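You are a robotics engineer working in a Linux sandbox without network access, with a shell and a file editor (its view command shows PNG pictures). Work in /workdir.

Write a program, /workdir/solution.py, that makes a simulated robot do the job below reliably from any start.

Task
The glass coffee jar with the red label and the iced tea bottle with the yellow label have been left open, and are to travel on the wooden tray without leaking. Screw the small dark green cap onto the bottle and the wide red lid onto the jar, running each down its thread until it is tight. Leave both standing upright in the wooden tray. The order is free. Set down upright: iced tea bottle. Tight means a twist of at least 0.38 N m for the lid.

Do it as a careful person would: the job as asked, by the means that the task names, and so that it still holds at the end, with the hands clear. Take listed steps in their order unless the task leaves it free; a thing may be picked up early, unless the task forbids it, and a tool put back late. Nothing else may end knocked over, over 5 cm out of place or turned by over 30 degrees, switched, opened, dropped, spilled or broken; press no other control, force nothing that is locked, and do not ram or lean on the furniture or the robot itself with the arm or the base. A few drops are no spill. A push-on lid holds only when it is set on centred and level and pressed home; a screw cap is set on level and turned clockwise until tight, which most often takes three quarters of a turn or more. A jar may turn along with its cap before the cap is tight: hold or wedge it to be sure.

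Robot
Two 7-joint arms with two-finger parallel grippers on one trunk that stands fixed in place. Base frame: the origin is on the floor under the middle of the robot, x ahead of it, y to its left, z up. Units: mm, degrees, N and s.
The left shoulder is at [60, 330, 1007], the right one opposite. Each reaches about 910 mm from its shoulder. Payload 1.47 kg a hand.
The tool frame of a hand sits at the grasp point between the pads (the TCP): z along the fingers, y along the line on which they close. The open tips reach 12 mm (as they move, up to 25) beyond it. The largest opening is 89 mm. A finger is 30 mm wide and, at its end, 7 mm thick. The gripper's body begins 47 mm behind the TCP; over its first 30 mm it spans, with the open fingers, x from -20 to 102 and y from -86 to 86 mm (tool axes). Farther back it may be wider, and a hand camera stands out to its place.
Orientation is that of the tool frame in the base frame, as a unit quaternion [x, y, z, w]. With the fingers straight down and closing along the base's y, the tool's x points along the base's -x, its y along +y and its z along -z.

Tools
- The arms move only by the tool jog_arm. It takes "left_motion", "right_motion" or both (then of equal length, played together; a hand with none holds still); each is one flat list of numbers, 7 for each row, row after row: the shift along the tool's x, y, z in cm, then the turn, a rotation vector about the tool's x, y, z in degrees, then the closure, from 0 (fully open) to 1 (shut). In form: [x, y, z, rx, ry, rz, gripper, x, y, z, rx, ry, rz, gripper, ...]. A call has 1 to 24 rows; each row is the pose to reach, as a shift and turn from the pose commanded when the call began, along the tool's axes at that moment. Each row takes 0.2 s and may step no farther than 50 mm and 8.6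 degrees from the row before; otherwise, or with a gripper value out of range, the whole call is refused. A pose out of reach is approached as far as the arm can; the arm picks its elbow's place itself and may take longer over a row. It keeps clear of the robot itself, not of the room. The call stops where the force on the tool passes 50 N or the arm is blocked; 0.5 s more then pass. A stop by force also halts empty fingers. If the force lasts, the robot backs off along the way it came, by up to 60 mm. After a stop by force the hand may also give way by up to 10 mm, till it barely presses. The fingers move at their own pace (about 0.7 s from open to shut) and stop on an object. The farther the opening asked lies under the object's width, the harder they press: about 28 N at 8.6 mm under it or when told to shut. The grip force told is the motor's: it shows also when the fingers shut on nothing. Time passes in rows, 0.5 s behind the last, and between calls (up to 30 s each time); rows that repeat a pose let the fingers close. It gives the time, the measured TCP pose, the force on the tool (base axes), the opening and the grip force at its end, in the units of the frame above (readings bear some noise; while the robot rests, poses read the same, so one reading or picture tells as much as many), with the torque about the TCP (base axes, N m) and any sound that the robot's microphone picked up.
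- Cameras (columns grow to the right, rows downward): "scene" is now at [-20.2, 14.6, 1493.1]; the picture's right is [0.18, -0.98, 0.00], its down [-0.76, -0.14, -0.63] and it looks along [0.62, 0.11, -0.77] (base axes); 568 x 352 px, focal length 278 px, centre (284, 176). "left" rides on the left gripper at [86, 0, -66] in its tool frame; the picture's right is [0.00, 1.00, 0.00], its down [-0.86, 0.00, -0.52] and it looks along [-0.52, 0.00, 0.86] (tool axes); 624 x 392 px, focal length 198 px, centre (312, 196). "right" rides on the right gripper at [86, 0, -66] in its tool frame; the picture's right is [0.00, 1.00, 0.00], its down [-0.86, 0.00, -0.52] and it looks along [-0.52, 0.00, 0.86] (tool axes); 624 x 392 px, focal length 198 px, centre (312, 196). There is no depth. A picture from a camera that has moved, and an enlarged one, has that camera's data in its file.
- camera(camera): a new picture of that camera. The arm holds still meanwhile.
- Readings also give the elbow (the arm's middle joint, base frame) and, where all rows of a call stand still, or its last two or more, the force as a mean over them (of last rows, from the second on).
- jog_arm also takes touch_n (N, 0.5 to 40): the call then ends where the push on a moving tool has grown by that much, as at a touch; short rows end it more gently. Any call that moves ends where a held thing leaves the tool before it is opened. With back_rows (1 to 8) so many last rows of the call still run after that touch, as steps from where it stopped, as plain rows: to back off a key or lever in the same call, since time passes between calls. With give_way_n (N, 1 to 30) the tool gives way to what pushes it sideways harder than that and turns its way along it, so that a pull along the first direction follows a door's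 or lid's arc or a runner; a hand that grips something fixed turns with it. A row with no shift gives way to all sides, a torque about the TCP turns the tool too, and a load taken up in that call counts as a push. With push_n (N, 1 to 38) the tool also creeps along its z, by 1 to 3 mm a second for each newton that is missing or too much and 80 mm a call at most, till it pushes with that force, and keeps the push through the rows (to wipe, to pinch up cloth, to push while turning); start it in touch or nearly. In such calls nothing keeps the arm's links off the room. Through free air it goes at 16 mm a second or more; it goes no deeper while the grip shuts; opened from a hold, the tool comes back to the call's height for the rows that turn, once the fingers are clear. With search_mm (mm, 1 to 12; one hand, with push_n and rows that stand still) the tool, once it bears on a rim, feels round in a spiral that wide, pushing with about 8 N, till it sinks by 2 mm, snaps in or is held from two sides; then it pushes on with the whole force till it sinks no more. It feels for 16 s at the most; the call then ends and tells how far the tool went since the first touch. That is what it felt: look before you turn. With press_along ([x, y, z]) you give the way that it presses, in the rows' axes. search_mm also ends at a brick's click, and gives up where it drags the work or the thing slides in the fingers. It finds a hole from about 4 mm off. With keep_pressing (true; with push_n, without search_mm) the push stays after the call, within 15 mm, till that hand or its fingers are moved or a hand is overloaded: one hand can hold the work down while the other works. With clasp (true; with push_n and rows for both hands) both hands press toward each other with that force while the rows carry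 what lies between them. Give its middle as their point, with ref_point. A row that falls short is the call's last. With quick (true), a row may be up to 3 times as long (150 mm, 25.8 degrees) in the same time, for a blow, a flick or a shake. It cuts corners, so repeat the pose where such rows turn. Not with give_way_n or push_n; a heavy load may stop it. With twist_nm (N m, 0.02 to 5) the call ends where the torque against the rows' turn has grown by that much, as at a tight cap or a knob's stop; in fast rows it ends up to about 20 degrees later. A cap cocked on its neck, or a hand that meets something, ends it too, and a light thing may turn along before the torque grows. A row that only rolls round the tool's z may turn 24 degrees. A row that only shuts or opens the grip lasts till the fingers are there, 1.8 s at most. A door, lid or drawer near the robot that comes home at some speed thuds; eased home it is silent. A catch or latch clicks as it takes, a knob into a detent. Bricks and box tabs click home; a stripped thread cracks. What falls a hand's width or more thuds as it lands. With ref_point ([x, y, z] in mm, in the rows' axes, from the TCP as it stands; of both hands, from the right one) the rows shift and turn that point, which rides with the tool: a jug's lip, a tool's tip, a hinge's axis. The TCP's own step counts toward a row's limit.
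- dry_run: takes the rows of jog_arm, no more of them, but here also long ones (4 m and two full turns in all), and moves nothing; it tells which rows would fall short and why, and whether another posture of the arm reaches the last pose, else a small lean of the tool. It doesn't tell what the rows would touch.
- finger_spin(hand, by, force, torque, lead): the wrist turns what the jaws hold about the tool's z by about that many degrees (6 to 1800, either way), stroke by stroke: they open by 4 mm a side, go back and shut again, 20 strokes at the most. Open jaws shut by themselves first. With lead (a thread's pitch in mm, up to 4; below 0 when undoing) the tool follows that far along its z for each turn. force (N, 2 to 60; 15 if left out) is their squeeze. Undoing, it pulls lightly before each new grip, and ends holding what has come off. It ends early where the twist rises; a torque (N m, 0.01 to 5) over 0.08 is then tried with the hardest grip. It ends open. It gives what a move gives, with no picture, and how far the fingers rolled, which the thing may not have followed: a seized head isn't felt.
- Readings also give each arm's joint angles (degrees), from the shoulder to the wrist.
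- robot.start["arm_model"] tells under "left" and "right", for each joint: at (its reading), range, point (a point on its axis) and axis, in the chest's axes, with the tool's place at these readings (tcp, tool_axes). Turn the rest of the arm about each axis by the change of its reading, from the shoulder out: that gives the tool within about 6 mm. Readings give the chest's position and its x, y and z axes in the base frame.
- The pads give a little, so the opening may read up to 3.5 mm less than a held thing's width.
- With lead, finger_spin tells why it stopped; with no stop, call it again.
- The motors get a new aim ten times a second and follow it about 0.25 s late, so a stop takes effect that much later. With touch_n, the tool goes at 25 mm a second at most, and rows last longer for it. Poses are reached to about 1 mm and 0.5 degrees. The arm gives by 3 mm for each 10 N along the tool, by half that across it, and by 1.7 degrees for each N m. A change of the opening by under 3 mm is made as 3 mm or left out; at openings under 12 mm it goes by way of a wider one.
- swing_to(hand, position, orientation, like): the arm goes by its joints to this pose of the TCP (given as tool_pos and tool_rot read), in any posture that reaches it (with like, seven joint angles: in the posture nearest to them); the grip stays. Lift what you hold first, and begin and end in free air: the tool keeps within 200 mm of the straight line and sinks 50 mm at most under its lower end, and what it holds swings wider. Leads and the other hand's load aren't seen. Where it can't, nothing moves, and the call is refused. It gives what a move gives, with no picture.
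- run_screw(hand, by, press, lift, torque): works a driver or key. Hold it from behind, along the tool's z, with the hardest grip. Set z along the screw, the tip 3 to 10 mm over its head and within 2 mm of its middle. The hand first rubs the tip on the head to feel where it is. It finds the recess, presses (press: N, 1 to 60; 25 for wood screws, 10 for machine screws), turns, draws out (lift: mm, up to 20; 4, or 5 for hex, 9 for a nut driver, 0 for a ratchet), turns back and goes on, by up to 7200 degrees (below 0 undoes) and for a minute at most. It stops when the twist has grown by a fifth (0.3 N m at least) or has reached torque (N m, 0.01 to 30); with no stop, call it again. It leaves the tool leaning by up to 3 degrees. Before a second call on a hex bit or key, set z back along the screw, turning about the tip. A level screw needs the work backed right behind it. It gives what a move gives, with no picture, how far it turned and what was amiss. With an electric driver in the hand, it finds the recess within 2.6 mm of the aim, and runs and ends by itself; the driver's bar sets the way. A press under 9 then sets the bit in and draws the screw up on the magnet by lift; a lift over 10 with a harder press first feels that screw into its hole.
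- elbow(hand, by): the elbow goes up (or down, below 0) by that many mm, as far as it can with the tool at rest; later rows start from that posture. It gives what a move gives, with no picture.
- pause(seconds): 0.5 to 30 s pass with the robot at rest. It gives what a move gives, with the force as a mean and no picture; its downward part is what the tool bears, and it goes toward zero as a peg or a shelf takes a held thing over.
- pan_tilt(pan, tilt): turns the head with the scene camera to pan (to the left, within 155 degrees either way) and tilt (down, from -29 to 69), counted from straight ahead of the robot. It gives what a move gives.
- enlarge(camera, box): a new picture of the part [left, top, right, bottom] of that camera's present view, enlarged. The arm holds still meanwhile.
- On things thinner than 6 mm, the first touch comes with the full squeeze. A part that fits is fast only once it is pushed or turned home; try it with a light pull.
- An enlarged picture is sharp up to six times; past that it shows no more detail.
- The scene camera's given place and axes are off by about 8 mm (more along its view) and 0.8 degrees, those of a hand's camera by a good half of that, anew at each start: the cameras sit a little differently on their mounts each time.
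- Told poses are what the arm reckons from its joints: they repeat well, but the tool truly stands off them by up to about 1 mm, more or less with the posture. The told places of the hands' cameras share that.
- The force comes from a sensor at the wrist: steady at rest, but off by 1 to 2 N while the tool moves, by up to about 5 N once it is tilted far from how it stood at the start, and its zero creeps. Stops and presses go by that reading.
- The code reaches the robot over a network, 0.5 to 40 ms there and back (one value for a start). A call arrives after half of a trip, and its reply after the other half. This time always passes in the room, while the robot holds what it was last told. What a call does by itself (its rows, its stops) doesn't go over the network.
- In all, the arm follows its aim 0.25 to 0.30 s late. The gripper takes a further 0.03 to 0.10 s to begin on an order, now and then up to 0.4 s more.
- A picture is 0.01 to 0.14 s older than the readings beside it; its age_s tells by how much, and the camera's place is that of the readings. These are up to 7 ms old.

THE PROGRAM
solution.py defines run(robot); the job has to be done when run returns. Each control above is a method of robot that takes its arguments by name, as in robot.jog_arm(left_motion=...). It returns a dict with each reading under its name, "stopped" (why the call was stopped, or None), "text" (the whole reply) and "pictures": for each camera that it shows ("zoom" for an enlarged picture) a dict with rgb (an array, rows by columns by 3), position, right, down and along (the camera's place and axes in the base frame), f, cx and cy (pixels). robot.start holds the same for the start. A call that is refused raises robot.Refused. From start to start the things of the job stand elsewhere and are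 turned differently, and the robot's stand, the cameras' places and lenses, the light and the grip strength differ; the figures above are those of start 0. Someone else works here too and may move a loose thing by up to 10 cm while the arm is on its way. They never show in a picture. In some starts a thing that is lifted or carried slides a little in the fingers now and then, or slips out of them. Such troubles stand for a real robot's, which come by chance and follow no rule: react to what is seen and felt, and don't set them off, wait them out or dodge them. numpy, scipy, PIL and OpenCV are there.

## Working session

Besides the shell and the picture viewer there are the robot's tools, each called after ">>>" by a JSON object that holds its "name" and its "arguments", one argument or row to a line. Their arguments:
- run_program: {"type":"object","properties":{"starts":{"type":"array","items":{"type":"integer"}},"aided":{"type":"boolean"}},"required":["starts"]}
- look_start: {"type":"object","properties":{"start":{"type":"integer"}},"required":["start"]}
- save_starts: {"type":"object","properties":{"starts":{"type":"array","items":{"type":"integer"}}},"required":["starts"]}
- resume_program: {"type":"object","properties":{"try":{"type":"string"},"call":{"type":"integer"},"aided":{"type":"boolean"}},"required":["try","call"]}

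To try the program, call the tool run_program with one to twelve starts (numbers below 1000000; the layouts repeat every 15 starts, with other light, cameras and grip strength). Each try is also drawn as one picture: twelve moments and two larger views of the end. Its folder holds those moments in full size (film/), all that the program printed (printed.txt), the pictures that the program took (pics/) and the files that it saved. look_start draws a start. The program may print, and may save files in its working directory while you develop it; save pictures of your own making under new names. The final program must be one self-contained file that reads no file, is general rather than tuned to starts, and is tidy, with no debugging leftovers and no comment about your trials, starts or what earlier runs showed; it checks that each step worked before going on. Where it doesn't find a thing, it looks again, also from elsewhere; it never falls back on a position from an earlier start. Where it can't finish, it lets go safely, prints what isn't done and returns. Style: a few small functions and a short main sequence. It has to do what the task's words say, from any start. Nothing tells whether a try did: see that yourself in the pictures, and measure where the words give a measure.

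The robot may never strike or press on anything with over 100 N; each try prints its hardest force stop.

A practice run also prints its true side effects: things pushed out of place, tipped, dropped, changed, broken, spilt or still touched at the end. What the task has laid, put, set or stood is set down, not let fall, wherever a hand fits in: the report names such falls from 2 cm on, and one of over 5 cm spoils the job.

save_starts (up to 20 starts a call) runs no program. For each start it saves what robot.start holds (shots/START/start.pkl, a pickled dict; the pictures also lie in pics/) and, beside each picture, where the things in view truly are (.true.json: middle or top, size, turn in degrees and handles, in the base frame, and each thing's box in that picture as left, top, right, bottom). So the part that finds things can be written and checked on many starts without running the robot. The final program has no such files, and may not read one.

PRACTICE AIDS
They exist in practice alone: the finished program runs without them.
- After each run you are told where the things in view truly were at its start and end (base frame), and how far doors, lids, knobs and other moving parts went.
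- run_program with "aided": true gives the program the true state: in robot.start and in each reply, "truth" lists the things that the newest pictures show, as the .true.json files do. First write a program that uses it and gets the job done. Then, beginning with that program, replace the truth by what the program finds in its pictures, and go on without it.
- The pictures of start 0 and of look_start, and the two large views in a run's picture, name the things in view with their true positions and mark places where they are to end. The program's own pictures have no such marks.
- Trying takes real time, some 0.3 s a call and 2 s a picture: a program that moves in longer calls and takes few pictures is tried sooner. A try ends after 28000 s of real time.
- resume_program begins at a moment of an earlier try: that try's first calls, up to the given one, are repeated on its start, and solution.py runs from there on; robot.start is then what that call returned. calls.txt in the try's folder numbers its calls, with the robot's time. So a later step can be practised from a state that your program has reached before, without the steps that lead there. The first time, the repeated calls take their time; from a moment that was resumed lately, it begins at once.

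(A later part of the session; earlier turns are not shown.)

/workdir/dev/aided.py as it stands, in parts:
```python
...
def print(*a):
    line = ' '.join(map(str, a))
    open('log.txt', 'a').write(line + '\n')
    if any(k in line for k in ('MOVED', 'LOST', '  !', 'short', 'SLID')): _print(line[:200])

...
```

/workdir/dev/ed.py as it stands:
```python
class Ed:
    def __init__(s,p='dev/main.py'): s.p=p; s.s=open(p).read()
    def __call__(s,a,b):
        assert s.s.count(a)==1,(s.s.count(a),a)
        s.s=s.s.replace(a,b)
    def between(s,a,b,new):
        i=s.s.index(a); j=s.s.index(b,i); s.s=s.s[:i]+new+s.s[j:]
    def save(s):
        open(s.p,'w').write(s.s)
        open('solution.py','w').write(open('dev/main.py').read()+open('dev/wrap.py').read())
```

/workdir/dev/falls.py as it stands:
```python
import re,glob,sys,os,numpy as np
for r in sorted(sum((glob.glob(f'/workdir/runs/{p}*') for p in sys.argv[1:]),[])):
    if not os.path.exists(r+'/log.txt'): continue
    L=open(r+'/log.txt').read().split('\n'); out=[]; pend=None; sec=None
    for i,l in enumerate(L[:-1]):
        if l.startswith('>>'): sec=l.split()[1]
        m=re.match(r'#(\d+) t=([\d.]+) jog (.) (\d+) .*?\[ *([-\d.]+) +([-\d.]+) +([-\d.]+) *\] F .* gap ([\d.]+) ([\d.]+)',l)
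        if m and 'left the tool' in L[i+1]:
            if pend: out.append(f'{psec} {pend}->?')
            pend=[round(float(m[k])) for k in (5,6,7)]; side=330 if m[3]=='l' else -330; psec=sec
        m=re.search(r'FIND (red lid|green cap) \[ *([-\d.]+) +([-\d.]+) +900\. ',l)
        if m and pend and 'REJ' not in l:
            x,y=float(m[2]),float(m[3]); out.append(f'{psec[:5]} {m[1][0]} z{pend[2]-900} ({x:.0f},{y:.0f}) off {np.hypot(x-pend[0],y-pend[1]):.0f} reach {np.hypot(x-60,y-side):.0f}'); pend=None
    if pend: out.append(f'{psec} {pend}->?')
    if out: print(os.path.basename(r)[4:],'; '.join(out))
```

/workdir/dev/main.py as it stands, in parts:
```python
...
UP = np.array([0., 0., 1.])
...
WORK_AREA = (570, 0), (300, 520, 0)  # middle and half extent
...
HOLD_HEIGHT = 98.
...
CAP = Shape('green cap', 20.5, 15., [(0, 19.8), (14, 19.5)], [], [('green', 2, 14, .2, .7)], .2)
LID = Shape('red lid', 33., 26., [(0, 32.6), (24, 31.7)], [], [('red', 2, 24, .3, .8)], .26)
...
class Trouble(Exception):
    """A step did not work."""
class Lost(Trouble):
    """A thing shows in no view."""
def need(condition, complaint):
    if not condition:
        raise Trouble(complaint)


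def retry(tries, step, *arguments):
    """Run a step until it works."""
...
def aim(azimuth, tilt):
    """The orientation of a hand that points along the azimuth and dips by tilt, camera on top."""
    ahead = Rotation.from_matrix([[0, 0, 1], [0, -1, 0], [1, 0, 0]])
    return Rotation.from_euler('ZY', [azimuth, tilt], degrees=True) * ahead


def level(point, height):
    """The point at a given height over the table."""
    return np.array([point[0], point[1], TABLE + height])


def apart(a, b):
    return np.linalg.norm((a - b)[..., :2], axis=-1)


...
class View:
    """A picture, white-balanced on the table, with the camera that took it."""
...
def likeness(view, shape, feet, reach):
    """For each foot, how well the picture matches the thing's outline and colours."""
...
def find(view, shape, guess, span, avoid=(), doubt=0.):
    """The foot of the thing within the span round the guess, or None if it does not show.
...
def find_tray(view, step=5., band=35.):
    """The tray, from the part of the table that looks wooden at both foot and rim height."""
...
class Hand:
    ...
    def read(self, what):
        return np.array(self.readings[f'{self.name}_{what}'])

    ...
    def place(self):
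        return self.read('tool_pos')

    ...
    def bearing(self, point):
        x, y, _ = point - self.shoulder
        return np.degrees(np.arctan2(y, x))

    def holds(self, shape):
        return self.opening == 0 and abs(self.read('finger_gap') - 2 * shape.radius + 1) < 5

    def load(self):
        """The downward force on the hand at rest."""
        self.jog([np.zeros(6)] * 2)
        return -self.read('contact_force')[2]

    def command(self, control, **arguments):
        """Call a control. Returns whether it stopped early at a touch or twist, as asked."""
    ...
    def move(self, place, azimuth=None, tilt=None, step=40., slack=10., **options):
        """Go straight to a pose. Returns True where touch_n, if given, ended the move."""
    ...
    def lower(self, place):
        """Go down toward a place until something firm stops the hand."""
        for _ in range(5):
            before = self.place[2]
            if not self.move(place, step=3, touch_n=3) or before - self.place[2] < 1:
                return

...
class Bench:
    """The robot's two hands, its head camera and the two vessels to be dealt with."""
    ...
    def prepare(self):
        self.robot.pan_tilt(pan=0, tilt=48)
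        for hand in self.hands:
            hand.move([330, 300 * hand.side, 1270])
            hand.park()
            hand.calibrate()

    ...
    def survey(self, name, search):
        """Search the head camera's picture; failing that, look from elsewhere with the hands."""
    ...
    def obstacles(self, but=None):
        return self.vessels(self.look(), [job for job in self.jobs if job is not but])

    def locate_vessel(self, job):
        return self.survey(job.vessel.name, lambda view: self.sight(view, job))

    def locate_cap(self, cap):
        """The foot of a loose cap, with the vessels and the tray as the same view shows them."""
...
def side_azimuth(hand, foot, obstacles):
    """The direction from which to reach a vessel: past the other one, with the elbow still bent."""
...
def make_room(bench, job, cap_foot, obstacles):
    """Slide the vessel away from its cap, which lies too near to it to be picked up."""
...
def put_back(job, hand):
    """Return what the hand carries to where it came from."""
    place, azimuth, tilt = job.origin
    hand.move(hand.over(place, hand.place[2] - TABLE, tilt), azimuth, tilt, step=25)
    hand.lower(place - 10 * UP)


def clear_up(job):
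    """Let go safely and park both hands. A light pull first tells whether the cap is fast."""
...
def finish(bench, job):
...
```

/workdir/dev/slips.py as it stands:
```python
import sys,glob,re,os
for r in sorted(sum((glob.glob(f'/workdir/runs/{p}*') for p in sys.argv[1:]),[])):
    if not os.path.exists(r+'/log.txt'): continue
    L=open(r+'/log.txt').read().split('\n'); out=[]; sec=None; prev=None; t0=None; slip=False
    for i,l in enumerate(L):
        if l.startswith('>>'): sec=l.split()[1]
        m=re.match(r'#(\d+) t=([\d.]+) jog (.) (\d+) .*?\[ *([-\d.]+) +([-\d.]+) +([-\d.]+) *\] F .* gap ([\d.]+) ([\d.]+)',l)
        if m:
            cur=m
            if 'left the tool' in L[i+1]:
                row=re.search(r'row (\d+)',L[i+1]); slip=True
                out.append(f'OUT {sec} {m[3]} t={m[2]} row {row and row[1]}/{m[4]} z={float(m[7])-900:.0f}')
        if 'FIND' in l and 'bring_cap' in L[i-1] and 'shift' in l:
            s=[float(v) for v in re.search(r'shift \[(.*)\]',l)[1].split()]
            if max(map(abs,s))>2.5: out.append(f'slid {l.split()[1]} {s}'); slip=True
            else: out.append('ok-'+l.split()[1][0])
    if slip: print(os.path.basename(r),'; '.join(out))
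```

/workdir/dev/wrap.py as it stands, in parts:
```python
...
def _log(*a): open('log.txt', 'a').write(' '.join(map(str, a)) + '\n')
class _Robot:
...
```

```bash
cd /workdir; python dev/slips.py 01 02 03 | cut -c1-260 | tail -40; echo; python dev/falls.py 01 02 03 | cut -c1-260 | tail -30
```

```text
015_start101 OUT pick_cap r t=560.2 row 1/5 z=351
015_start102 OUT bring_over l t=357.8 row 3/3 z=241; OUT set_down l t=363.7 row 3/4 z=350
017_start114 ok-g; OUT pick_cap l t=216.0 row 7/7 z=300; slid red [0.3, 0.6, 6.4]
018_start121 ok-g; ok-r; slid red [-0.3, 0.8, -11.5]
018_start126 slid green [0.1, 0.8, -6.3]; ok-r
018_start127 ok-g; OUT pick_cap l t=231.2 row 7/13 z=285; ok-r; ok-r; ok-r; OUT put_back l t=665.2 row 23/23 z=217; OUT bring_cap l t=726.0 row 5/9 z=284; ok-r; OUT put_back l t=928.3 row 11/22 z=112; ok-r; OUT put_back l t=1065.1 row 8/23 z=258; ok-r; ok-r; o
018_start129 slid green [-0.1, -0.3, -6.1]; OUT pick_cap l t=233.9 row 5/7 z=288; ok-r; ok-r; OUT pick_cap l t=556.1 row 5/7 z=290; ok-r; OUT bring_cap l t=753.0 row 9/11 z=277; OUT bring_cap l t=866.3 row 10/11 z=275; ok-r; OUT bring_cap l t=1134.9 row 4/11 z
018_start131 slid green [0.1, -0.7, -6.0]; ok-r
022_start101 slid green [-0.3, 0.3, -7.2]; OUT pick_cap l t=229.3 row 5/6 z=271; OUT pick_cap l t=336.4 row 3/3 z=270; OUT put_back l t=366.2 row 13/13 z=50; OUT put_back l t=396.9 row 8/12 z=48; ok-r; OUT take_vessel l t=649.9 row 5/5 z=245
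022_start102 slid green [0.2, -0.2, -5.8]; ok-r; OUT take_vessel l t=373.8 row 5/5 z=247
022_start114 ok-g; OUT pick_cap l t=223.9 row 6/7 z=271; OUT bring_cap l t=358.7 row 7/11 z=270; ok-r
022_start121 slid green [-1.1, -0.8, -6.8]; ok-r; OUT take_vessel l t=373.0 row 5/5 z=243
022_start127 OUT pick_cap r t=48.2 row 8/8 z=269; OUT turn_over r t=114.6 row 7/14 z=54; OUT bring_cap r t=172.2 row 6/8 z=270; OUT turn_over r t=257.4 row 12/14 z=61; ok-g; ok-r
022_start129 OUT pick_cap r t=47.4 row 4/4 z=271; ok-g; slid red [1.0, 0.2, 4.5]
022_start137 OUT pick_cap r t=47.1 row 10/10 z=269; ok-g; OUT bring_cap l t=380.4 row 5/9 z=271; OUT turn_over l t=452.2 row 11/14 z=62; ok-r
023_start125 ok-g; slid red [0.6, 0.0, 11.2]
024_start135 slid green [-0.0, 0.2, -6.4]; OUT put_back l t=358.6 row 9/14 z=50; OUT put_back l t=387.3 row 1/7 z=51; slid red [-0.3, -0.2, 6.7]
025_start139 slid green [-0.3, -0.4, -7.4]; slid red [-2.0, -0.7, 6.2]
025_start141 slid green [-0.4, -0.1, -5.8]; OUT bring_cap l t=280.5 row 8/10 z=269
025_start143 slid green [-0.5, -0.1, -6.9]; ok-r; slid red [-4.4, 0.7, -9.4]
025_start144 ok-g; slid red [0.7, 1.0, 4.8]
025_start146 ok-g; slid red [-0.6, -0.9, 6.3]
025_start147 slid green [-3.4, -1.1, -2.3]; ok-r
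025_start148 ok-g; ok-r; OUT bring_over l t=407.6 row 3/3 z=236
031_start101 slid red [-7.7, -9.9, 10.2]; slid red [-7.7, -9.5, 10.0]; OUT bring_cap l t=188.8 row 4/10 z=270; OUT bring_cap l t=342.3 row 6/10 z=270; ok-r
031_start146 OUT pick_cap l t=46.9 row 6/6 z=270; ok-r
032_start157 OUT hold_vessel l t=48.5 row 1/1 z=350; ok-r
032_start160 ok-g; OUT bring_cap l t=263.4 row 5/9 z=270; OUT turn_over l t=333.2 row 7/14 z=64; ok-r; OUT stow r t=590.2 row 4/4 z=172

start101 pick_ r z351 (388,396) off 771 reach 797
start102 bring_over [522, 194, 1141]->?; set_down [400, 381, 1250]->?
start114 pick_ r z300 (387,454) off 63 reach 350
start127 pick_ r z285 (430,314) off 20 reach 371; put_b r z217 (430,313) off 3 reach 371; bring r z284 (396,298) off 46 reach 337; put_b r z112 (399,301) off 2 reach 340; put_b r z258 (398,329) off 27 reach 338
start129 pick_ r z288 (461,128) off 171 reach 449; pick_ r z290 (441,250) off 68 reach 389; bring r z277 (405,104) off 38 reach 413; bring r z275 (457,63) off 22 reach 478; bring r z291 (428,303) off 40 reach 369; pick_ r z299 (427,415) off 17 reach 377; put_b
start101 pick_ r z271 (471,318) off 16 reach 411; pick_ r z270 (353,520) off 174 reach 349; put_b r z50 (454,526) off 36 reach 440; put_b r z48 (442,517) off 20 reach 425; take_vessel [381, 36, 1145]->?
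start102 take_vessel [521, 194, 1147]->?
start114 pick_ r z271 (466,302) off 23 reach 407; bring r z270 (433,272) off 106 reach 378
start121 take_vessel [497, 81, 1143]->?
start127 pick_ g z269 (378,-364) off 108 reach 320; turn_ g z54 (448,-335) off 39 reach 388; bring g z270 (471,-307) off 118 reach 412; turn_ g z61 (403,-340) off 36 reach 343
start129 pick_ g z271 (470,-330) off 71 reach 410
start137 pick_ g z269 (502,-356) off 50 reach 443; bring r z271 (474,226) off 43 reach 427; turn_ r z62 (424,352) off 38 reach 365
start135 put_b r z50 (444,274) off 28 reach 388; put_b r z51 (426,269) off 33 reach 371
start141 bring r z269 (606,72) off 99 reach 604
start148 bring_over [566, 133, 1136]->?
start101 bring r z270 (397,348) off 99 reach 337; bring r z270 (472,197) off 43 reach 433
start146 pick_ r z270 (489,327) off 48 reach 429
start157 hold_ r z350 (437,269) off 117 reach 382
start160 bring r z270 (468,320) off 77 reach 408; turn_ r z64 (436,330) off 11 reach 376; stow [463, 71, 1072]->?
```

View /workdir/runs/032_start157/pics/265_scene.png

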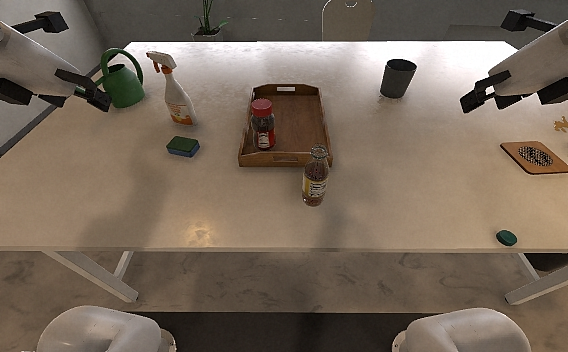

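```bash
cd /workdir; cat > dev/side_eval.py <<'E'
import sys,glob,pickle,numpy as np
sys.path.insert(0,'dev')
from main import *
rows=[]
for f in sorted(glob.glob('runs/02[2-5]_*/d003_*.pkl')+glob.glob('runs/032_*/d003_*.pkl')+glob.glob('runs/018_*/d003_*.pkl')):
    d=pickle.load(open(f,'rb'))
    if d['cam']!='scene': continue
    v=View(d['pic']); out=[]
    for cap,side in (CAP,-1),(LID,1):
        for mid,span in ((570,0),(300,520,0)),((570,650*side),(300,130,0)):
            p=find(v,cap._replace(least=-1),level(mid,0),span)
            out.append(0 if p is None else float(likeness(v,cap,p[None],1)[0]))
    rows.append(out)
r=np.array(rows); print(len(r)); print('true cap min',r[:,0].min(),'side max',np.sort(r[:,1])[-5:]); print('true lid min',r[:,2].min(),'side max',np.sort(r[:,3])[-5:])
E
python dev/side_eval.py
```

```text
51
true cap min 0.5738937071881519 side max [0. 0. 0. 0. 0.]
true lid min 0.5898439884377009 side max [0. 0. 0. 0. 0.]
```

```bash
cd /workdir; cp dev/main.py dev/main_v6.py; cat > /tmp/e1.py <<'E'
import sys; sys.path.insert(0,'dev')
from ed import Ed
e=Ed()
e('''    def locate_cap(self, cap):
        """The foot of a loose cap, with the vessels and the tray as the same view shows them."""
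        middle, span = WORK_AREA

        def search(view):
            foot, tray = find(view, cap, level(middle, 0), span), find_tray(view)
''','''    def locate_cap(self, job):
        """The foot of a loose cap, with the vessels and the tray as the same view shows them."""
        (x, y), (depth, width, _) = WORK_AREA
        middle, span = level((x, y + 150 * job.top.side), 0), (depth, width + 150, 0)

        def search(view):
            foot, tray = find(view, job.cap, middle, span), find_tray(view)
''')
e("return self.survey(cap.name, search)","return self.survey(job.cap.name, search)")
e("bench.locate_cap(cap)","bench.locate_cap(job)")
e('''def hold_vessel(bench, job):
    """Grip the standing vessel level, with its axis at the TCP. Returns its foot."""''',
'''def hold_vessel(bench, job, tilt=0):
    """Grip the standing vessel from the side, with its axis at the TCP. Returns its foot."""''')
e("    hand.move(job.way_out, azimuth, 0)\n","    hand.move(job.way_out, azimuth, tilt)\n")
e('''    """Carry the closed vessel with a level hand, whose fingers keep it upright if it slips."""
    hand, others = job.holder, bench.obstacles(but=job)
    foot = hold_vessel(bench, job)
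    job.origin = hand.place, hand.azimuth, 0
''','''    """Carry the closed vessel from the side, so that the fingers keep it upright if it slips.

    The hand dips a little, which keeps its wrist above the tray's handles.
    """
    hand, tilt, others = job.holder, 10, bench.obstacles(but=job)
    foot = hold_vessel(bench, job, tilt)
    job.origin = hand.place, hand.azimuth, tilt
''')
e("side_azimuth(hand, place, others), 0\n","side_azimuth(hand, place, others), tilt\n")
e.save()
E
python /tmp/e1.py; python -m pyflakes dev/main.py 2>/dev/null; awk 'length>100{print FILENAME": "FNR": "length}' dev/main.py
```

```text
dev/main.py: 207: 102
dev/main.py: 268: 101
dev/main.py: 355: 103
dev/main.py: 399: 103
dev/main.py: 706: 105
```

>>> {"name": "run_program", "arguments": {
  "starts": [151,157,164]
}}

```text
start 151: the program ran to its end; ended at 422 s after 290 calls; force stops 0; side effects: none; picture: runs/033_start151/film.png
truly, at the start (base frame, mm): iced tea bottle middle [520.0, -113.0, 1001.0], turned -158.0 degrees; coffee jar middle [502.0, 78.0, 981.0], turned -115.0 degrees; tray top [827.0, -73.0, 909.0], turned 6.0 degrees; lid middle [440.0, -220.0, 907.0], turned -90.0 degrees; lid middle [539.0, 220.0, 913.0], turned -90.0 degrees
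truly, at the end (base frame, mm): iced tea bottle middle [709.0, -153.0, 1010.0], turned -169.0 degrees; coffee jar middle [726.0, -25.0, 990.0], turned -132.0 degrees; tray top [827.0, -73.0, 909.0], turned 6.0 degrees; lid middle [709.0, -153.0, 1108.0], turned 16.0 degrees; sponge middle [650.0, 360.0, 916.0]
truly, parts that move: spray bottle trigger turns from 0 (shut) to 20 (open) degrees: -0 at the start, -0 to -0 on the way, -0 at the end
iced tea bottle: tight, in the tray
coffee jar: tight, in the tray

start 157: the program ran to its end; ended at 438 s after 295 calls; force stops 0; side effects: none; picture: runs/033_start157/film.png
truly, at the start (base frame, mm): iced tea bottle middle [433.0, -85.0, 1001.0], turned 45.0 degrees; coffee jar middle [431.0, 145.0, 981.0], turned -3.0 degrees; tray top [793.0, -4.0, 909.0], turned 180.0 degrees; lid middle [440.0, 266.0, 913.0], turned -90.0 degrees; lid middle [440.0, -220.0, 907.0], turned -90.0 degrees
truly, at the end (base frame, mm): iced tea bottle middle [662.0, -67.0, 1010.0], turned 31.0 degrees; coffee jar middle [658.0, 64.0, 990.0], turned -21.0 degrees; tray top [793.0, -4.0, 909.0], turned 180.0 degrees; sponge middle [650.0, 360.0, 916.0]; lid middle [662.0, -67.0, 1108.0], turned 48.0 degrees; lid middle [658.0, 64.0, 1063.0], turned -41.0 degrees
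truly, parts that move: spray bottle trigger turns from 0 (shut) to 20 (open) degrees: -0 at the start, -0 to -0 on the way, -0 at the end
iced tea bottle: tight, in the tray
coffee jar: tight, in the tray

start 164: the program ran to its end; ended at 431 s after 297 calls; force stops 0; side effects: none; picture: runs/033_start164/film.png
truly, at the start (base frame, mm): iced tea bottle middle [372.0, -60.0, 1001.0], turned -165.0 degrees; coffee jar middle [420.0, 77.0, 981.0], turned -67.0 degrees; tray top [734.0, 25.0, 909.0], turned 3.0 degrees; lid middle [440.0, -220.0, 907.0], turned -90.0 degrees; lid middle [382.0, 220.0, 913.0], turned -90.0 degrees
truly, at the end (base frame, mm): iced tea bottle middle [609.0, -50.0, 1010.0], turned -180.0 degrees; coffee jar middle [618.0, 90.0, 990.0], turned -81.0 degrees; tray top [734.0, 25.0, 909.0], turned 3.0 degrees; spray bottle trigger middle [774.0, 395.0, 1125.0], turned to -0.0 degrees (shut 0.0, open 20.0); lid middle [618.0, 90.0, 1063.0], turned -5.0 degrees; lid middle [609.0, -50.0, 1108.0], turned 1.0 degrees; sponge middle [650.0, 360.0, 916.0]; spray bottle middle [762.0, 360.0, 1035.0], turned -110.0 degrees
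truly, parts that move: spray bottle trigger turns from 0 (shut) to 20 (open) degrees: -0 at the start, -0 to -0 on the way, -0 at the end
iced tea bottle: tight, in the tray
coffee jar: tight, in the tray
```

```bash
cd /workdir; for s in 151 157 164; do echo == $s; awk '/>> carry_by_body/{f=1} f' runs/033_start$s/log.txt | awk '/>> stow/{g=1} g' | head -12 | cut -c1-150; done; python dev/slips.py 033
```

```text
== 151
>> stow
#263 t=391.2 jog r 4  [ 503.8   76.8 1073.3] F [ 0.3 -0.9 -6. ] T 0.16 gap 79.2 20.5  q [25, 2, 31, 124, -108, 51, 127] 
#264 t=393.8 jog r 10  [ 728.   -24.5 1074.9] F [ 0.   0.  -5.6] T 0.07 gap 79.2 20.5  q [17, 26, 21, 94, -111, 52, 119] 
#265 t=397.3 jog r 14 {'touch_n': 3} [ 726.7  -24.4 1033.3] F [ 0.2 -0.4 -5.6] T 0.1 gap 79.2 20.7  q [18, 29, 20, 96, -115, 54, 124] 
#266 t=400.2 jog r 13 {'touch_n': 3} [ 727.7  -25.7 1007.1] F [ 0.5 -0.3 -4.1] T 0.13 gap 79.2 21.6  q [19, 31, 20, 97, -117, 54, 127] STOP
#267 t=401.3 jog r 5 {'touch_n': 3} [ 727.3  -25.6 1007. ] F [-0.3 -0.1 -2.5] T 0.1 gap 79.2 20.9  q [19, 31, 20, 97, -117, 54, 127] STOP
#268 t=402.3 jog r 1  [ 727.3  -25.5 1007.2] F [-0.2 -0.5 -0.4] T 0.12 gap 88.9 0.1  q [19, 31, 20, 97, -117, 54, 127] 
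#269 t=404.1 jog r 6  [ 629.1   -8.7 1007.5] F [ 0.5 -1.  -0.7] T 0.16 gap 88.9 0.0  q [23, 20, 23, 113, -112, 62, 132] 
#270 t=405.6 jog r 5  [ 629.4   -7.9 1169. ] F [ 0.5 -0.6 -0.8] T 0.12 gap 88.9 0.0  q [20, 8, 24, 104, -96, 54, 109] 
#271 t=407.3 jog r 5  [ 478.7 -100.  1250.3] F [ 0.3 -0.6 -0.5] T 0.15 gap 88.9 0.0  q [26, -35, 1, 132, -141, 10, 142] 
#272 t=411.3 swi r 0 {'hand': 'right'} [ 400.1 -381.  1250. ] F [ 0.5 -1.1 -0.3] T 0.11 gap 88.9 0.1  q [3, -41, -10, 115, 2, 77, -16] 
>> clear_up
== 157
>> stow
#268 t=407.8 jog r 4  [ 431.6  146.6 1073.9] F [-0.3  0.1 -4.9] T 0.05 gap 78.0 22.3  q [25, 3, 40, 123, -109, 52, 128] 
#269 t=410.4 jog r 10  [ 659.    64.2 1075.2] F [-0.3  0.1 -4.9] T 0.07 gap 78.0 21.8  q [19, 24, 30, 99, -113, 55, 119] 
#270 t=413.7 jog r 14 {'touch_n': 3} [ 657.7   65.6 1033.5] F [ 0.  -0.2 -4.8] T 0.11 gap 78.0 21.7  q [20, 27, 29, 100, -116, 57, 124] 
#271 t=416.5 jog r 13 {'touch_n': 3} [ 659.2   65.1 1007. ] F [ 0.   0.  -3.5] T 0.09 gap 78.0 21.4  q [21, 30, 28, 101, -119, 58, 127] STOP
#272 t=417.5 jog r 5 {'touch_n': 3} [ 659.6   64.8 1006.8] F [ 0.  -0.3 -3. ] T 0.1 gap 78.0 21.6  q [21, 30, 28, 101, -119, 58, 127] STOP
#273 t=418.4 jog r 1  [ 659.6   64.8 1007.1] F [-0.1 -0.2  0.1] T 0.1 gap 88.7 0.0  q [21, 30, 28, 101, -119, 58, 127] 
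#274 t=419.9 jog r 5  [ 558.8   67.8 1007. ] F [ 0.2 -0.1  0.5] T 0.08 gap 88.7 0.0  q [24, 18, 32, 117, -112, 65, 132] 
#275 t=421.5 jog r 5  [ 559.9   67.5 1169.9] F [ 0.  -0.3  0.6] T 0.12 gap 88.7 0.2  q [21, 5, 32, 107, -96, 55, 110] 
#276 t=423.4 jog r 6  [ 479.6 -100.2 1249.7] F [ 0.  -0.5  0.1] T 0.14 gap 88.7 0.1  q [25, -34, 1, 132, -141, 10, 142] 
#277 t=427.2 swi r 0 {'hand': 'right'} [ 400.5 -379.6 1249.2] F [ 0.3 -0.5 -0.1] T 0.08 gap 88.7 0.0  q [3, -41, -10, 115, 2, 77, -16] 
>> clear_up
== 164
>> stow
#270 t=399.1 jog r 4  [ 420.    76.7 1073.7] F [-0.3 -0.3 -6.6] T -0.01 gap 78.8 23.9  q [11, -14, 48, 135, -104, 42, 131] 
#271 t=402.2 jog r 9  [ 620.    89.2 1075.3] F [-0.6 -0.2 -6.3] T 0.0 gap 78.8 23.8  q [9, 25, 46, 104, -116, 60, 119] 
#272 t=406.3 jog r 14 {'touch_n': 3} [ 620.6   89.2 1033.9] F [-0.3 -0.2 -6.4] T 0.0 gap 78.8 23.8  q [10, 28, 44, 105, -120, 62, 123] 
#273 t=409.1 jog r 13 {'touch_n': 3} [ 620.    88.5 1007. ] F [ 0.   0.1 -4.3] T 0.0 gap 78.8 23.8  q [12, 30, 43, 106, -123, 64, 126] STOP
#274 t=410.1 jog r 5 {'touch_n': 3} [ 619.8   88.7 1006.9] F [ 0.1 -0.1 -4. ] T 0.04 gap 78.8 23.7  q [12, 30, 43, 106, -122, 64, 126] STOP
#275 t=411.0 jog r 1  [ 619.9   88.7 1007.1] F [-0.1 -0.3 -1.4] T 0.03 gap 88.9 0.0  q [12, 30, 43, 106, -122, 64, 126] 
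#276 t=412.9 jog r 6  [ 519.6   85.2 1006.9] F [ 0.  -0.3 -1.3] T 0.02 gap 88.9 0.1  q [14, 19, 48, 121, -114, 69, 131] 
#277 t=414.6 jog r 5  [ 520.1   86.  1170.4] F [ 0.  -0.3 -1.2] T 0.02 gap 88.9 0.1  q [8, 2, 49, 111, -94, 55, 110] 
#278 t=416.6 jog r 6  [ 479.9 -100.  1249.5] F [-0.4 -0.1 -1.5] T -0.02 gap 88.9 0.0  q [21, -34, 4, 131, -146, 8, 148] 
#279 t=420.6 swi r 0 {'hand': 'right'} [ 399.8 -380.1 1250.5] F [-0.3 -0.4 -0.7] T 0.01 gap 88.9 0.1  q [3, -41, -10, 115, 1, 77, -16] 
>> clear_up
```

View /workdir/runs/033_start151/film.png

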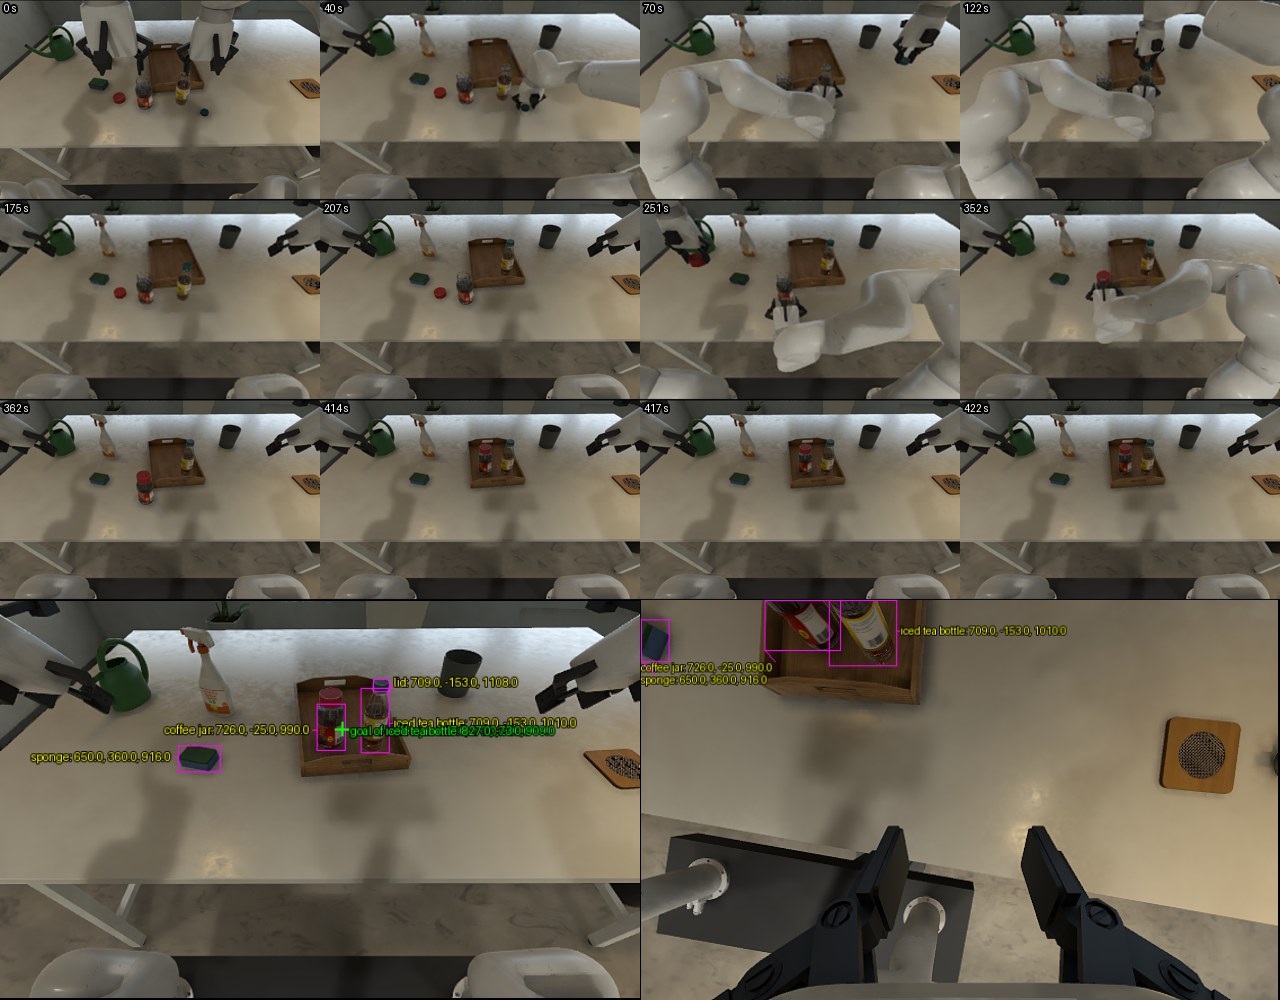

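```bash
cd /workdir; cat > dev/x_room.py <<'E'

# DEV: stage awkward cap places, then run the program proper
def _lay(bench, job, p):
    retry(3, pick_cap, bench, job)
    job.origin = level(p, job.grasp_depth), job.top.bearing(level(p, 0)), 90
    put_back(job, job.top); clear_up(job)
def _slide(bench, job, other, gap):
    cap, _, _ = bench.locate_cap(other)
    rough = bench.locate_vessel(job)
    foot = retry(3, hold_vessel, bench, job)
    cap = cap + foot - rough
    way = level(cap, 0) - level(foot, 0); d = np.linalg.norm(way)
    shift = way / d * (d - job.vessel.radius - other.cap.radius - gap)
    hand = job.holder; job.way_out = job.way_out + shift
    hand.move(hand.place + 4 * UP); hand.move(hand.place + shift, step=10); hand.lower(level(hand.place, HOLD_HEIGHT - 4)); clear_up(job)
def run(robot):
    robot = _Robot(robot)
    bench = Bench(robot); bench.prepare()
    bottle, jar = bench.jobs
    b = bench.locate_vessel(bottle); j = bench.locate_vessel(jar)
    key = min(_KEYS, key=lambda k: apart(b, np.array(_KEYS[k])))
    if key == 520:      # far cap, lid against its jar
        _lay(bench, bottle, (302, -581)); _slide(bench, jar, jar, 4)
    if key == 433:      # cap against its bottle, lid behind the jar near the tray
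        _slide(bench, bottle, bottle, 4); _lay(bench, jar, (530, 200)); _slide(bench, jar, jar, 4)
    if key == 372:      # cap against the jar
        _lay(bench, bottle, (470, -150)); _lay(bench, jar, (330, 680))
    _log('!! staged')
    for job in bench.jobs * 2: finish(bench, job)
    print([(j.capped, j.tight, j.stowed) for j in bench.jobs])
_KEYS = {520: (520, -113, 0), 433: (433, -85, 0), 372: (372, -60, 0)}
E
python - <<'E'
s=open('dev/x_room.py').read()
s=s.replace("_lay(bench, bottle, (470, -150)); _lay(bench, jar, (330, 680))","_lay(bench, jar, (330, 680)); _slide(bench, bottle, bottle, 90); _lay(bench, bottle, (440, -50)); _slide(bench, jar, bottle, 4)")
open('dev/x_room.py','w').write(s)
E
cat dev/main.py dev/wrap.py dev/x_room.py > solution.py
```

```text
(no output)
```

>>> {"name": "run_program", "arguments": {
  "starts": [151,157,164]
}}

```text
start 151: the program ran to its end; ended at 612 s after 398 calls; force stops 0; side effects: none; picture: runs/034_start151/film.png
truly, at the start (base frame, mm): iced tea bottle middle [520.0, -113.0, 1001.0], turned -158.0 degrees; coffee jar middle [502.0, 78.0, 981.0], turned -115.0 degrees; tray top [827.0, -73.0, 909.0], turned 6.0 degrees; lid middle [440.0, -220.0, 907.0], turned -90.0 degrees; lid middle [539.0, 220.0, 913.0], turned -90.0 degrees
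truly, at the end (base frame, mm): iced tea bottle middle [706.0, -156.0, 1010.0], turned -170.0 degrees; coffee jar middle [696.0, -26.0, 990.0], turned -135.0 degrees; tray top [827.0, -73.0, 909.0], turned 6.0 degrees; lid middle [706.0, -156.0, 1108.0], turned 15.0 degrees; sponge middle [650.0, 360.0, 916.0]
truly, parts that move: spray bottle trigger turns from 0 (shut) to 20 (open) degrees: -0 at the start, -0 to -0 on the way, -0 at the end
coffee jar: the red lid lay against the coffee jar
[(np.True_, True, np.True_), (True, True, np.True_)]

start 157: the program ran to its end; ended at 771 s after 486 calls; force stops 0; side effects: none; picture: runs/034_start157/film.png
truly, at the start (base frame, mm): iced tea bottle middle [433.0, -85.0, 1001.0], turned 45.0 degrees; coffee jar middle [431.0, 145.0, 981.0], turned -3.0 degrees; tray top [793.0, -4.0, 909.0], turned 180.0 degrees; lid middle [440.0, 266.0, 913.0], turned -90.0 degrees; lid middle [440.0, -220.0, 907.0], turned -90.0 degrees
truly, at the end (base frame, mm): iced tea bottle middle [660.0, -70.0, 1010.0], turned 32.0 degrees; coffee jar middle [692.0, 64.0, 990.0], turned -31.0 degrees; tray top [793.0, -4.0, 909.0], turned 180.0 degrees; sponge middle [650.0, 360.0, 916.0]; lid middle [660.0, -70.0, 1108.0], turned 54.0 degrees
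truly, parts that move: spray bottle trigger turns from 0 (shut) to 20 (open) degrees: -0 at the start, -0 to -0 on the way, -0 at the end
left arm: stopped in row 13 (left hand): the held thing left the tool; the commanded pose is now the measured one; trying again
iced tea bottle: the green cap lay against the iced tea bottle
coffee jar: the red lid lay against the coffee jar
coffee jar: the right hand met something
[(np.True_, True, np.True_), (True, True, np.True_)]

start 164: the program ran to its end; ended at 866 s after 571 calls; force stops 0; side effects: none; picture: runs/034_start164/film.png
truly, at the start (base frame, mm): iced tea bottle middle [372.0, -60.0, 1001.0], turned -165.0 degrees; coffee jar middle [420.0, 77.0, 981.0], turned -67.0 degrees; tray top [734.0, 25.0, 909.0], turned 3.0 degrees; lid middle [440.0, -220.0, 907.0], turned -90.0 degrees; lid middle [382.0, 220.0, 913.0], turned -90.0 degrees
truly, at the end (base frame, mm): iced tea bottle middle [611.0, -50.0, 1010.0], turned -143.0 degrees; coffee jar middle [601.0, 88.0, 990.0], turned -50.0 degrees; tray top [734.0, 25.0, 909.0], turned 3.0 degrees; spray bottle trigger middle [774.0, 395.0, 1125.0], turned to -0.0 degrees (shut 0.0, open 20.0); lid middle [601.0, 88.0, 1063.0], turned 24.0 degrees; lid middle [611.0, -50.0, 1108.0], turned -128.0 degrees; sponge middle [650.0, 360.0, 916.0]; spray bottle middle [762.0, 360.0, 1035.0], turned -110.0 degrees
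truly, parts that move: spray bottle trigger turns from 0 (shut) to 20 (open) degrees: -0 at the start, -0 to -0 on the way, -0 at the end
right arm: it found no way there; nothing moved; trying again
iced tea bottle: the green cap lay against the iced tea bottle
iced tea bottle: the green cap lay against the coffee jar
iced tea bottle: the green cap lay against the coffee jar
iced tea bottle: the green cap lay against the coffee jar
iced tea bottle: the green cap lay against the coffee jar
iced tea bottle: the green cap lay against the coffee jar
iced tea bottle: the green cap lay against the coffee jar
iced tea bottle: the green cap lay against the coffee jar
iced tea bottle: the green cap lay against the coffee jar
iced tea bottle: the green cap lay against the coffee jar
iced tea bottle: the green cap lay against the coffee jar
iced tea bottle: the green cap lay against the coffee jar
iced tea bottle: the green cap lay against the coffee jar
iced tea bottle: the green cap lay against the coffee jar
iced tea bottle: the green cap lay against the coffee jar
iced tea bottle: the green cap lay against the coffee jar
iced tea bottle: the green cap lay upside down
[(True, True, np.True_), (np.True_, True, np.True_)]
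```

```bash
cd /workdir; grep -n -B14 -A3 "met something" runs/034_start157/log.txt | head -40 | cut -c1-160; echo; grep -n "^>>\|^!!\|FIND green" runs/034_start164/log.txt | awk '!/clear_up/' | cut -c1-120 | uniq -f1 | sed -n '1,200p' | grep -v "q=0.[0-9]* *$" | tail -48
```

```text
444-#323 picture d059 right hold_vessel
445-   FIND coffee jar [490.3 241.8 900. ] q=0.48  shift [1.5 0.7 0. ]
446-#324 t=521.4 jog r 5 {'touch_n': 6} [438.3 224.4 997.2] F [-0.2 -0.3  0.9] T 0.11 gap 88.4 0.0  q [48, 26, 26, 113, -125, 72, 139] 
447-#325 picture d060 right hold_vessel
448-   FIND coffee jar [488.9 241.4 900. ] q=0.34  shift [-1.4 -0.4  0. ]
449-#326 t=522.8 jog r 1  [436.7 224.7 998.8] F [-0.1 -0.4  0.6] T 0.13 gap 88.4 0.0  q [48, 26, 26, 113, -125, 72, 139] 
450-#327 t=523.5 jog r 1  [436.9 224.3 997.2] F [-0.1 -0.2  0.6] T 0.1 gap 88.4 0.1  q [48, 26, 26, 113, -125, 72, 139] 
451-#328 t=524.3 jog r 1  [436.1 224.2 998.8] F [-0.2 -0.2  0.8] T 0.09 gap 88.4 0.0  q [48, 26, 26, 113, -125, 72, 139] 
452-#329 t=525.0 jog r 1  [437.3 224.  997.7] F [-0.1 -0.4  0.5] T 0.14 gap 88.4 0.1  q [47, 26, 26, 113, -126, 72, 139] 
453-#330 t=527.8 jog r 6 {'touch_n': 6} [489.5 241.2 998.5] F [-0.2 -0.3  0.4] T 0.11 gap 88.4 0.1  q [45, 32, 24, 104, -129, 67, 137] 
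454-#331 t=528.5 jog r 1  [488.6 241.  998. ] F [-0.2 -0.2  0.7] T 0.11 gap 88.4 0.1  q [45, 32, 24, 104, -129, 67, 137] 
455-#332 t=530.0 jog r 1  [488.4 240.8 998.1] F [ 1.3 -0.3  0.6] T 0.11 gap 78.4 21.4  q [45, 32, 24, 104, -129, 67, 137] 
456-#333 t=530.8 jog r 1  [487.2 241.1 998.7] F [-0.1 -0.1 -4.6] T 0.1 gap 78.4 22.2  q [45, 31, 24, 104, -129, 67, 137] 
457-#334 t=534.2 jog r 8 {'touch_n': 6} [ 423.6  259.4 1003.9] F [-2.5 -0.1  3.3] T 0.13 gap 78.9 22.1  q [50, 30, 27, 107, -124, 73, 135] STOP
458:!! make_room Trouble('the right hand met something')
459:!! pick_cap Trouble('the right hand met something')
460->> clear_up
461-#335 t=535.0 jog l 1  [ 400.1  380.1 1249.9] F [ 0.   0.7 -0.3] T -0.01 gap 88.7 0.0  q [10, -42, -14, 115, -3, 77, -12] 
462-#336 t=535.8 jog l 1  [ 400.1  380.1 1249.9] F [ 0.1  0.8 -0.3] T -0.03 gap 88.7 0.1  q [10, -42, -14, 115, -3, 77, -12] 

297:!! pick_cap Trouble('the green cap lay against the coffee jar')
302:>> pick_cap
308:!! pick_cap Trouble('the green cap lay against the coffee jar')
313:>> pick_cap
319:!! pick_cap Trouble('the green cap lay against the coffee jar')
324:>> pick_cap
330:!! pick_cap Trouble('the green cap lay against the coffee jar')
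335:>> pick_cap
341:!! pick_cap Trouble('the green cap lay against the coffee jar')
346:>> pick_cap
352:!! pick_cap Trouble('the green cap lay against the coffee jar')
357:>> pick_cap
363:!! pick_cap Trouble('the green cap lay against the coffee jar')
368:>> pick_cap
374:!! pick_cap Trouble('the green cap lay against the coffee jar')
379:>> pick_cap
385:!! pick_cap Trouble('the green cap lay against the coffee jar')
390:>> pick_cap
396:!! pick_cap Trouble('the green cap lay against the coffee jar')
401:>> pick_cap
423:>> hold_vessel
450:>> bring_cap
456:>> seat_cap
460:>> run_down
483:>> tighten
526:>> carry_by_cap
544:>> stow
565:>> pick_cap
575:   FIND green cap [365.  -18.1 900. ] q=0.49  shift [10.4 -2.9  0. ]
579:   FIND green cap [366.8 -19.4 900. ] q=0.51  shift [ 1.8 -1.4  0. ]
589:>> right_cap
592:>> put_back
603:   FIND green cap [ 429.4 -378.3  900. ] q=0.51  shift [-0.6  1.7  0. ]
607:   FIND green cap [ 430.1 -379.7  900. ] q=0.50  shift [ 0.7 -1.4  0. ]
608:>> turn_over
627:!! pick_cap Trouble('the green cap lay upside down')
633:>> pick_cap
643:   FIND green cap [ 429.3 -377.6  900. ] q=0.48  shift [13.1  1.6  0. ]
647:   FIND green cap [ 430.3 -379.3  900. ] q=0.52  shift [ 1.  -1.7  0. ]
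660:>> hold_vessel
685:>> bring_cap
688:   FIND green cap [ 404.7 -168.  1141.7] q=0.39  shift [-1.6 -1.2 -1.1]
693:>> seat_cap
697:>> run_down
720:>> tighten
765:>> carry_by_body
768:>> hold_vessel
794:>> stow
```

View /workdir/runs/034_start164/film.png

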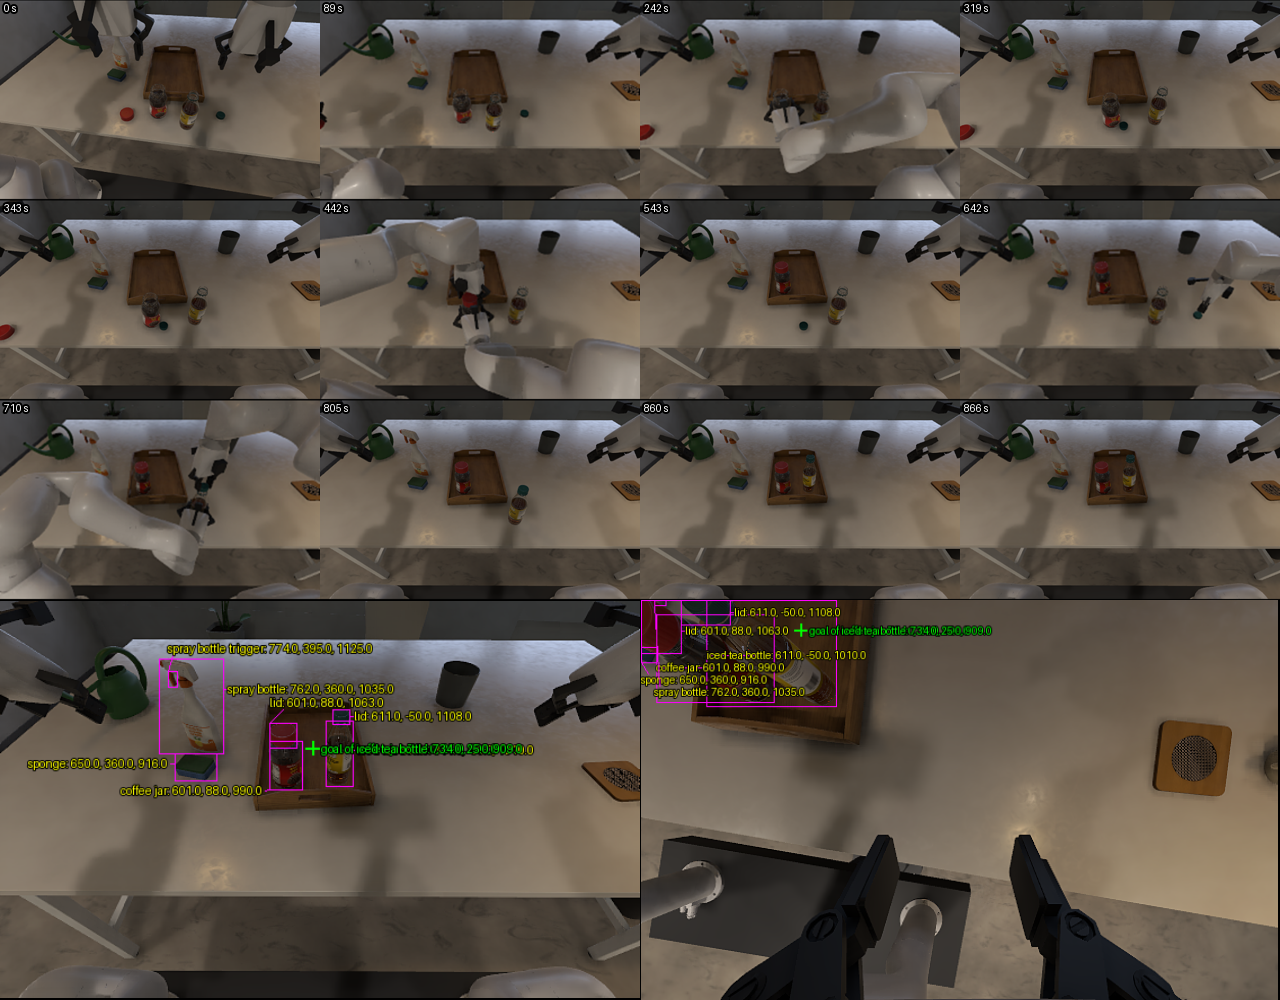

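```bash
cd /workdir; grep -n "left the tool" runs/034_start164/log.txt | cut -c1-140; cat > /tmp/e2.py <<'E'
import sys; sys.path.insert(0,'dev')
from ed import Ed
e=Ed()
e('''class Lost(Trouble):
    """A thing shows in no view."""''','''class Stuck(Trouble):
    """Trying the step again right now would not help."""''')
e("raise Lost(f'the {name} is nowhere to be seen')","raise Stuck(f'the {name} is nowhere to be seen')")
e('''        except Lost as lost:
            print(lost)
            return
        except Trouble as trouble:
            print(f'{job.vessel.name}: {trouble}')
''','''        except Trouble as trouble:
            print(f'{job.vessel.name}: {trouble}')
            if isinstance(trouble, Stuck):
                return
''')
e('''            if shape is job.vessel:
                make_room(bench, job, foot, [o for o in obstacles if o[0] is not shape])
            raise Trouble(f'the {cap.name} lay against the {shape.name}')
''','''            if shape is not job.vessel:
                raise Stuck(f'the {shape.name} stands in the way of the {cap.name}')
            make_room(bench, job, foot, [o for o in obstacles if o[0] is not shape])
            raise Trouble(f'the {cap.name} lay against the {shape.name}')
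''')
e('''"""Slide the vessel away from its cap''','''"""Shift the vessel away from its cap''')
e("hand.move(hand.place + 4 * UP)","hand.move(hand.place + 10 * UP)")
e('''    radius = .8 * shape.radius * np.sqrt(k * .37 % 1)
    for colour, low, high, wrong, right in shape.patches:
        inside = np.c_[radius * np.cos(k * 2.4), radius * np.sin(k * 2.4), np.linspace(low, high, 40)]
''','''    scatter = .8 * shape.radius * np.sqrt(k * .37 % 1) * np.exp(2.4j * k)
    for colour, low, high, wrong, right in shape.patches:
        inside = np.c_[scatter.real, scatter.imag, np.linspace(low, high, 40)]
''')
e('''        score = cv2.filter2D(wood, -1, weight / weight.clip(0).sum(), borderType=cv2.BORDER_CONSTANT)
''','''        weight /= weight.clip(0).sum()
        score = cv2.filter2D(wood, -1, weight, borderType=cv2.BORDER_CONSTANT)
''')
e('''            need(np.linalg.norm(self.place - poses[-1, :3]) < slack, f'the {self.name} arm fell short')
''','''            miss = np.linalg.norm(self.place - poses[-1, :3])
            need(miss < slack, f'the {self.name} arm fell short')
''')
e('''        retry(5, lambda: self.command(self.robot.swing_to, hand=self.name, position=place,
                                      orientation=aim(azimuth, tilt).as_quat().tolist(), like=posture))
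''','''        orientation = aim(azimuth, tilt).as_quat().tolist()
        retry(5, lambda: self.command(self.robot.swing_to, hand=self.name, position=place,
                                      orientation=orientation, like=posture))
''')
e('''    need(hand.holds(job.cap) and abs(hand.place[2] - seat[2]) < 4.5, f'the {job.cap.name} does not seat')
''','''    seated = hand.holds(job.cap) and abs(hand.place[2] - seat[2]) < 4.5
    need(seated, f'the {job.cap.name} does not seat')
''')
e.save()
E
python /tmp/e2.py; awk 'length>100{print FILENAME": "FNR": "length}' dev/main.py; grep -n Lost dev/main.py; python dev/side_eval.py
```

```text
51
true cap min 0.5738937071881519 side max [0. 0. 0. 0. 0.]
true lid min 0.5898439884377009 side max [0. 0. 0. 0. 0.]
```

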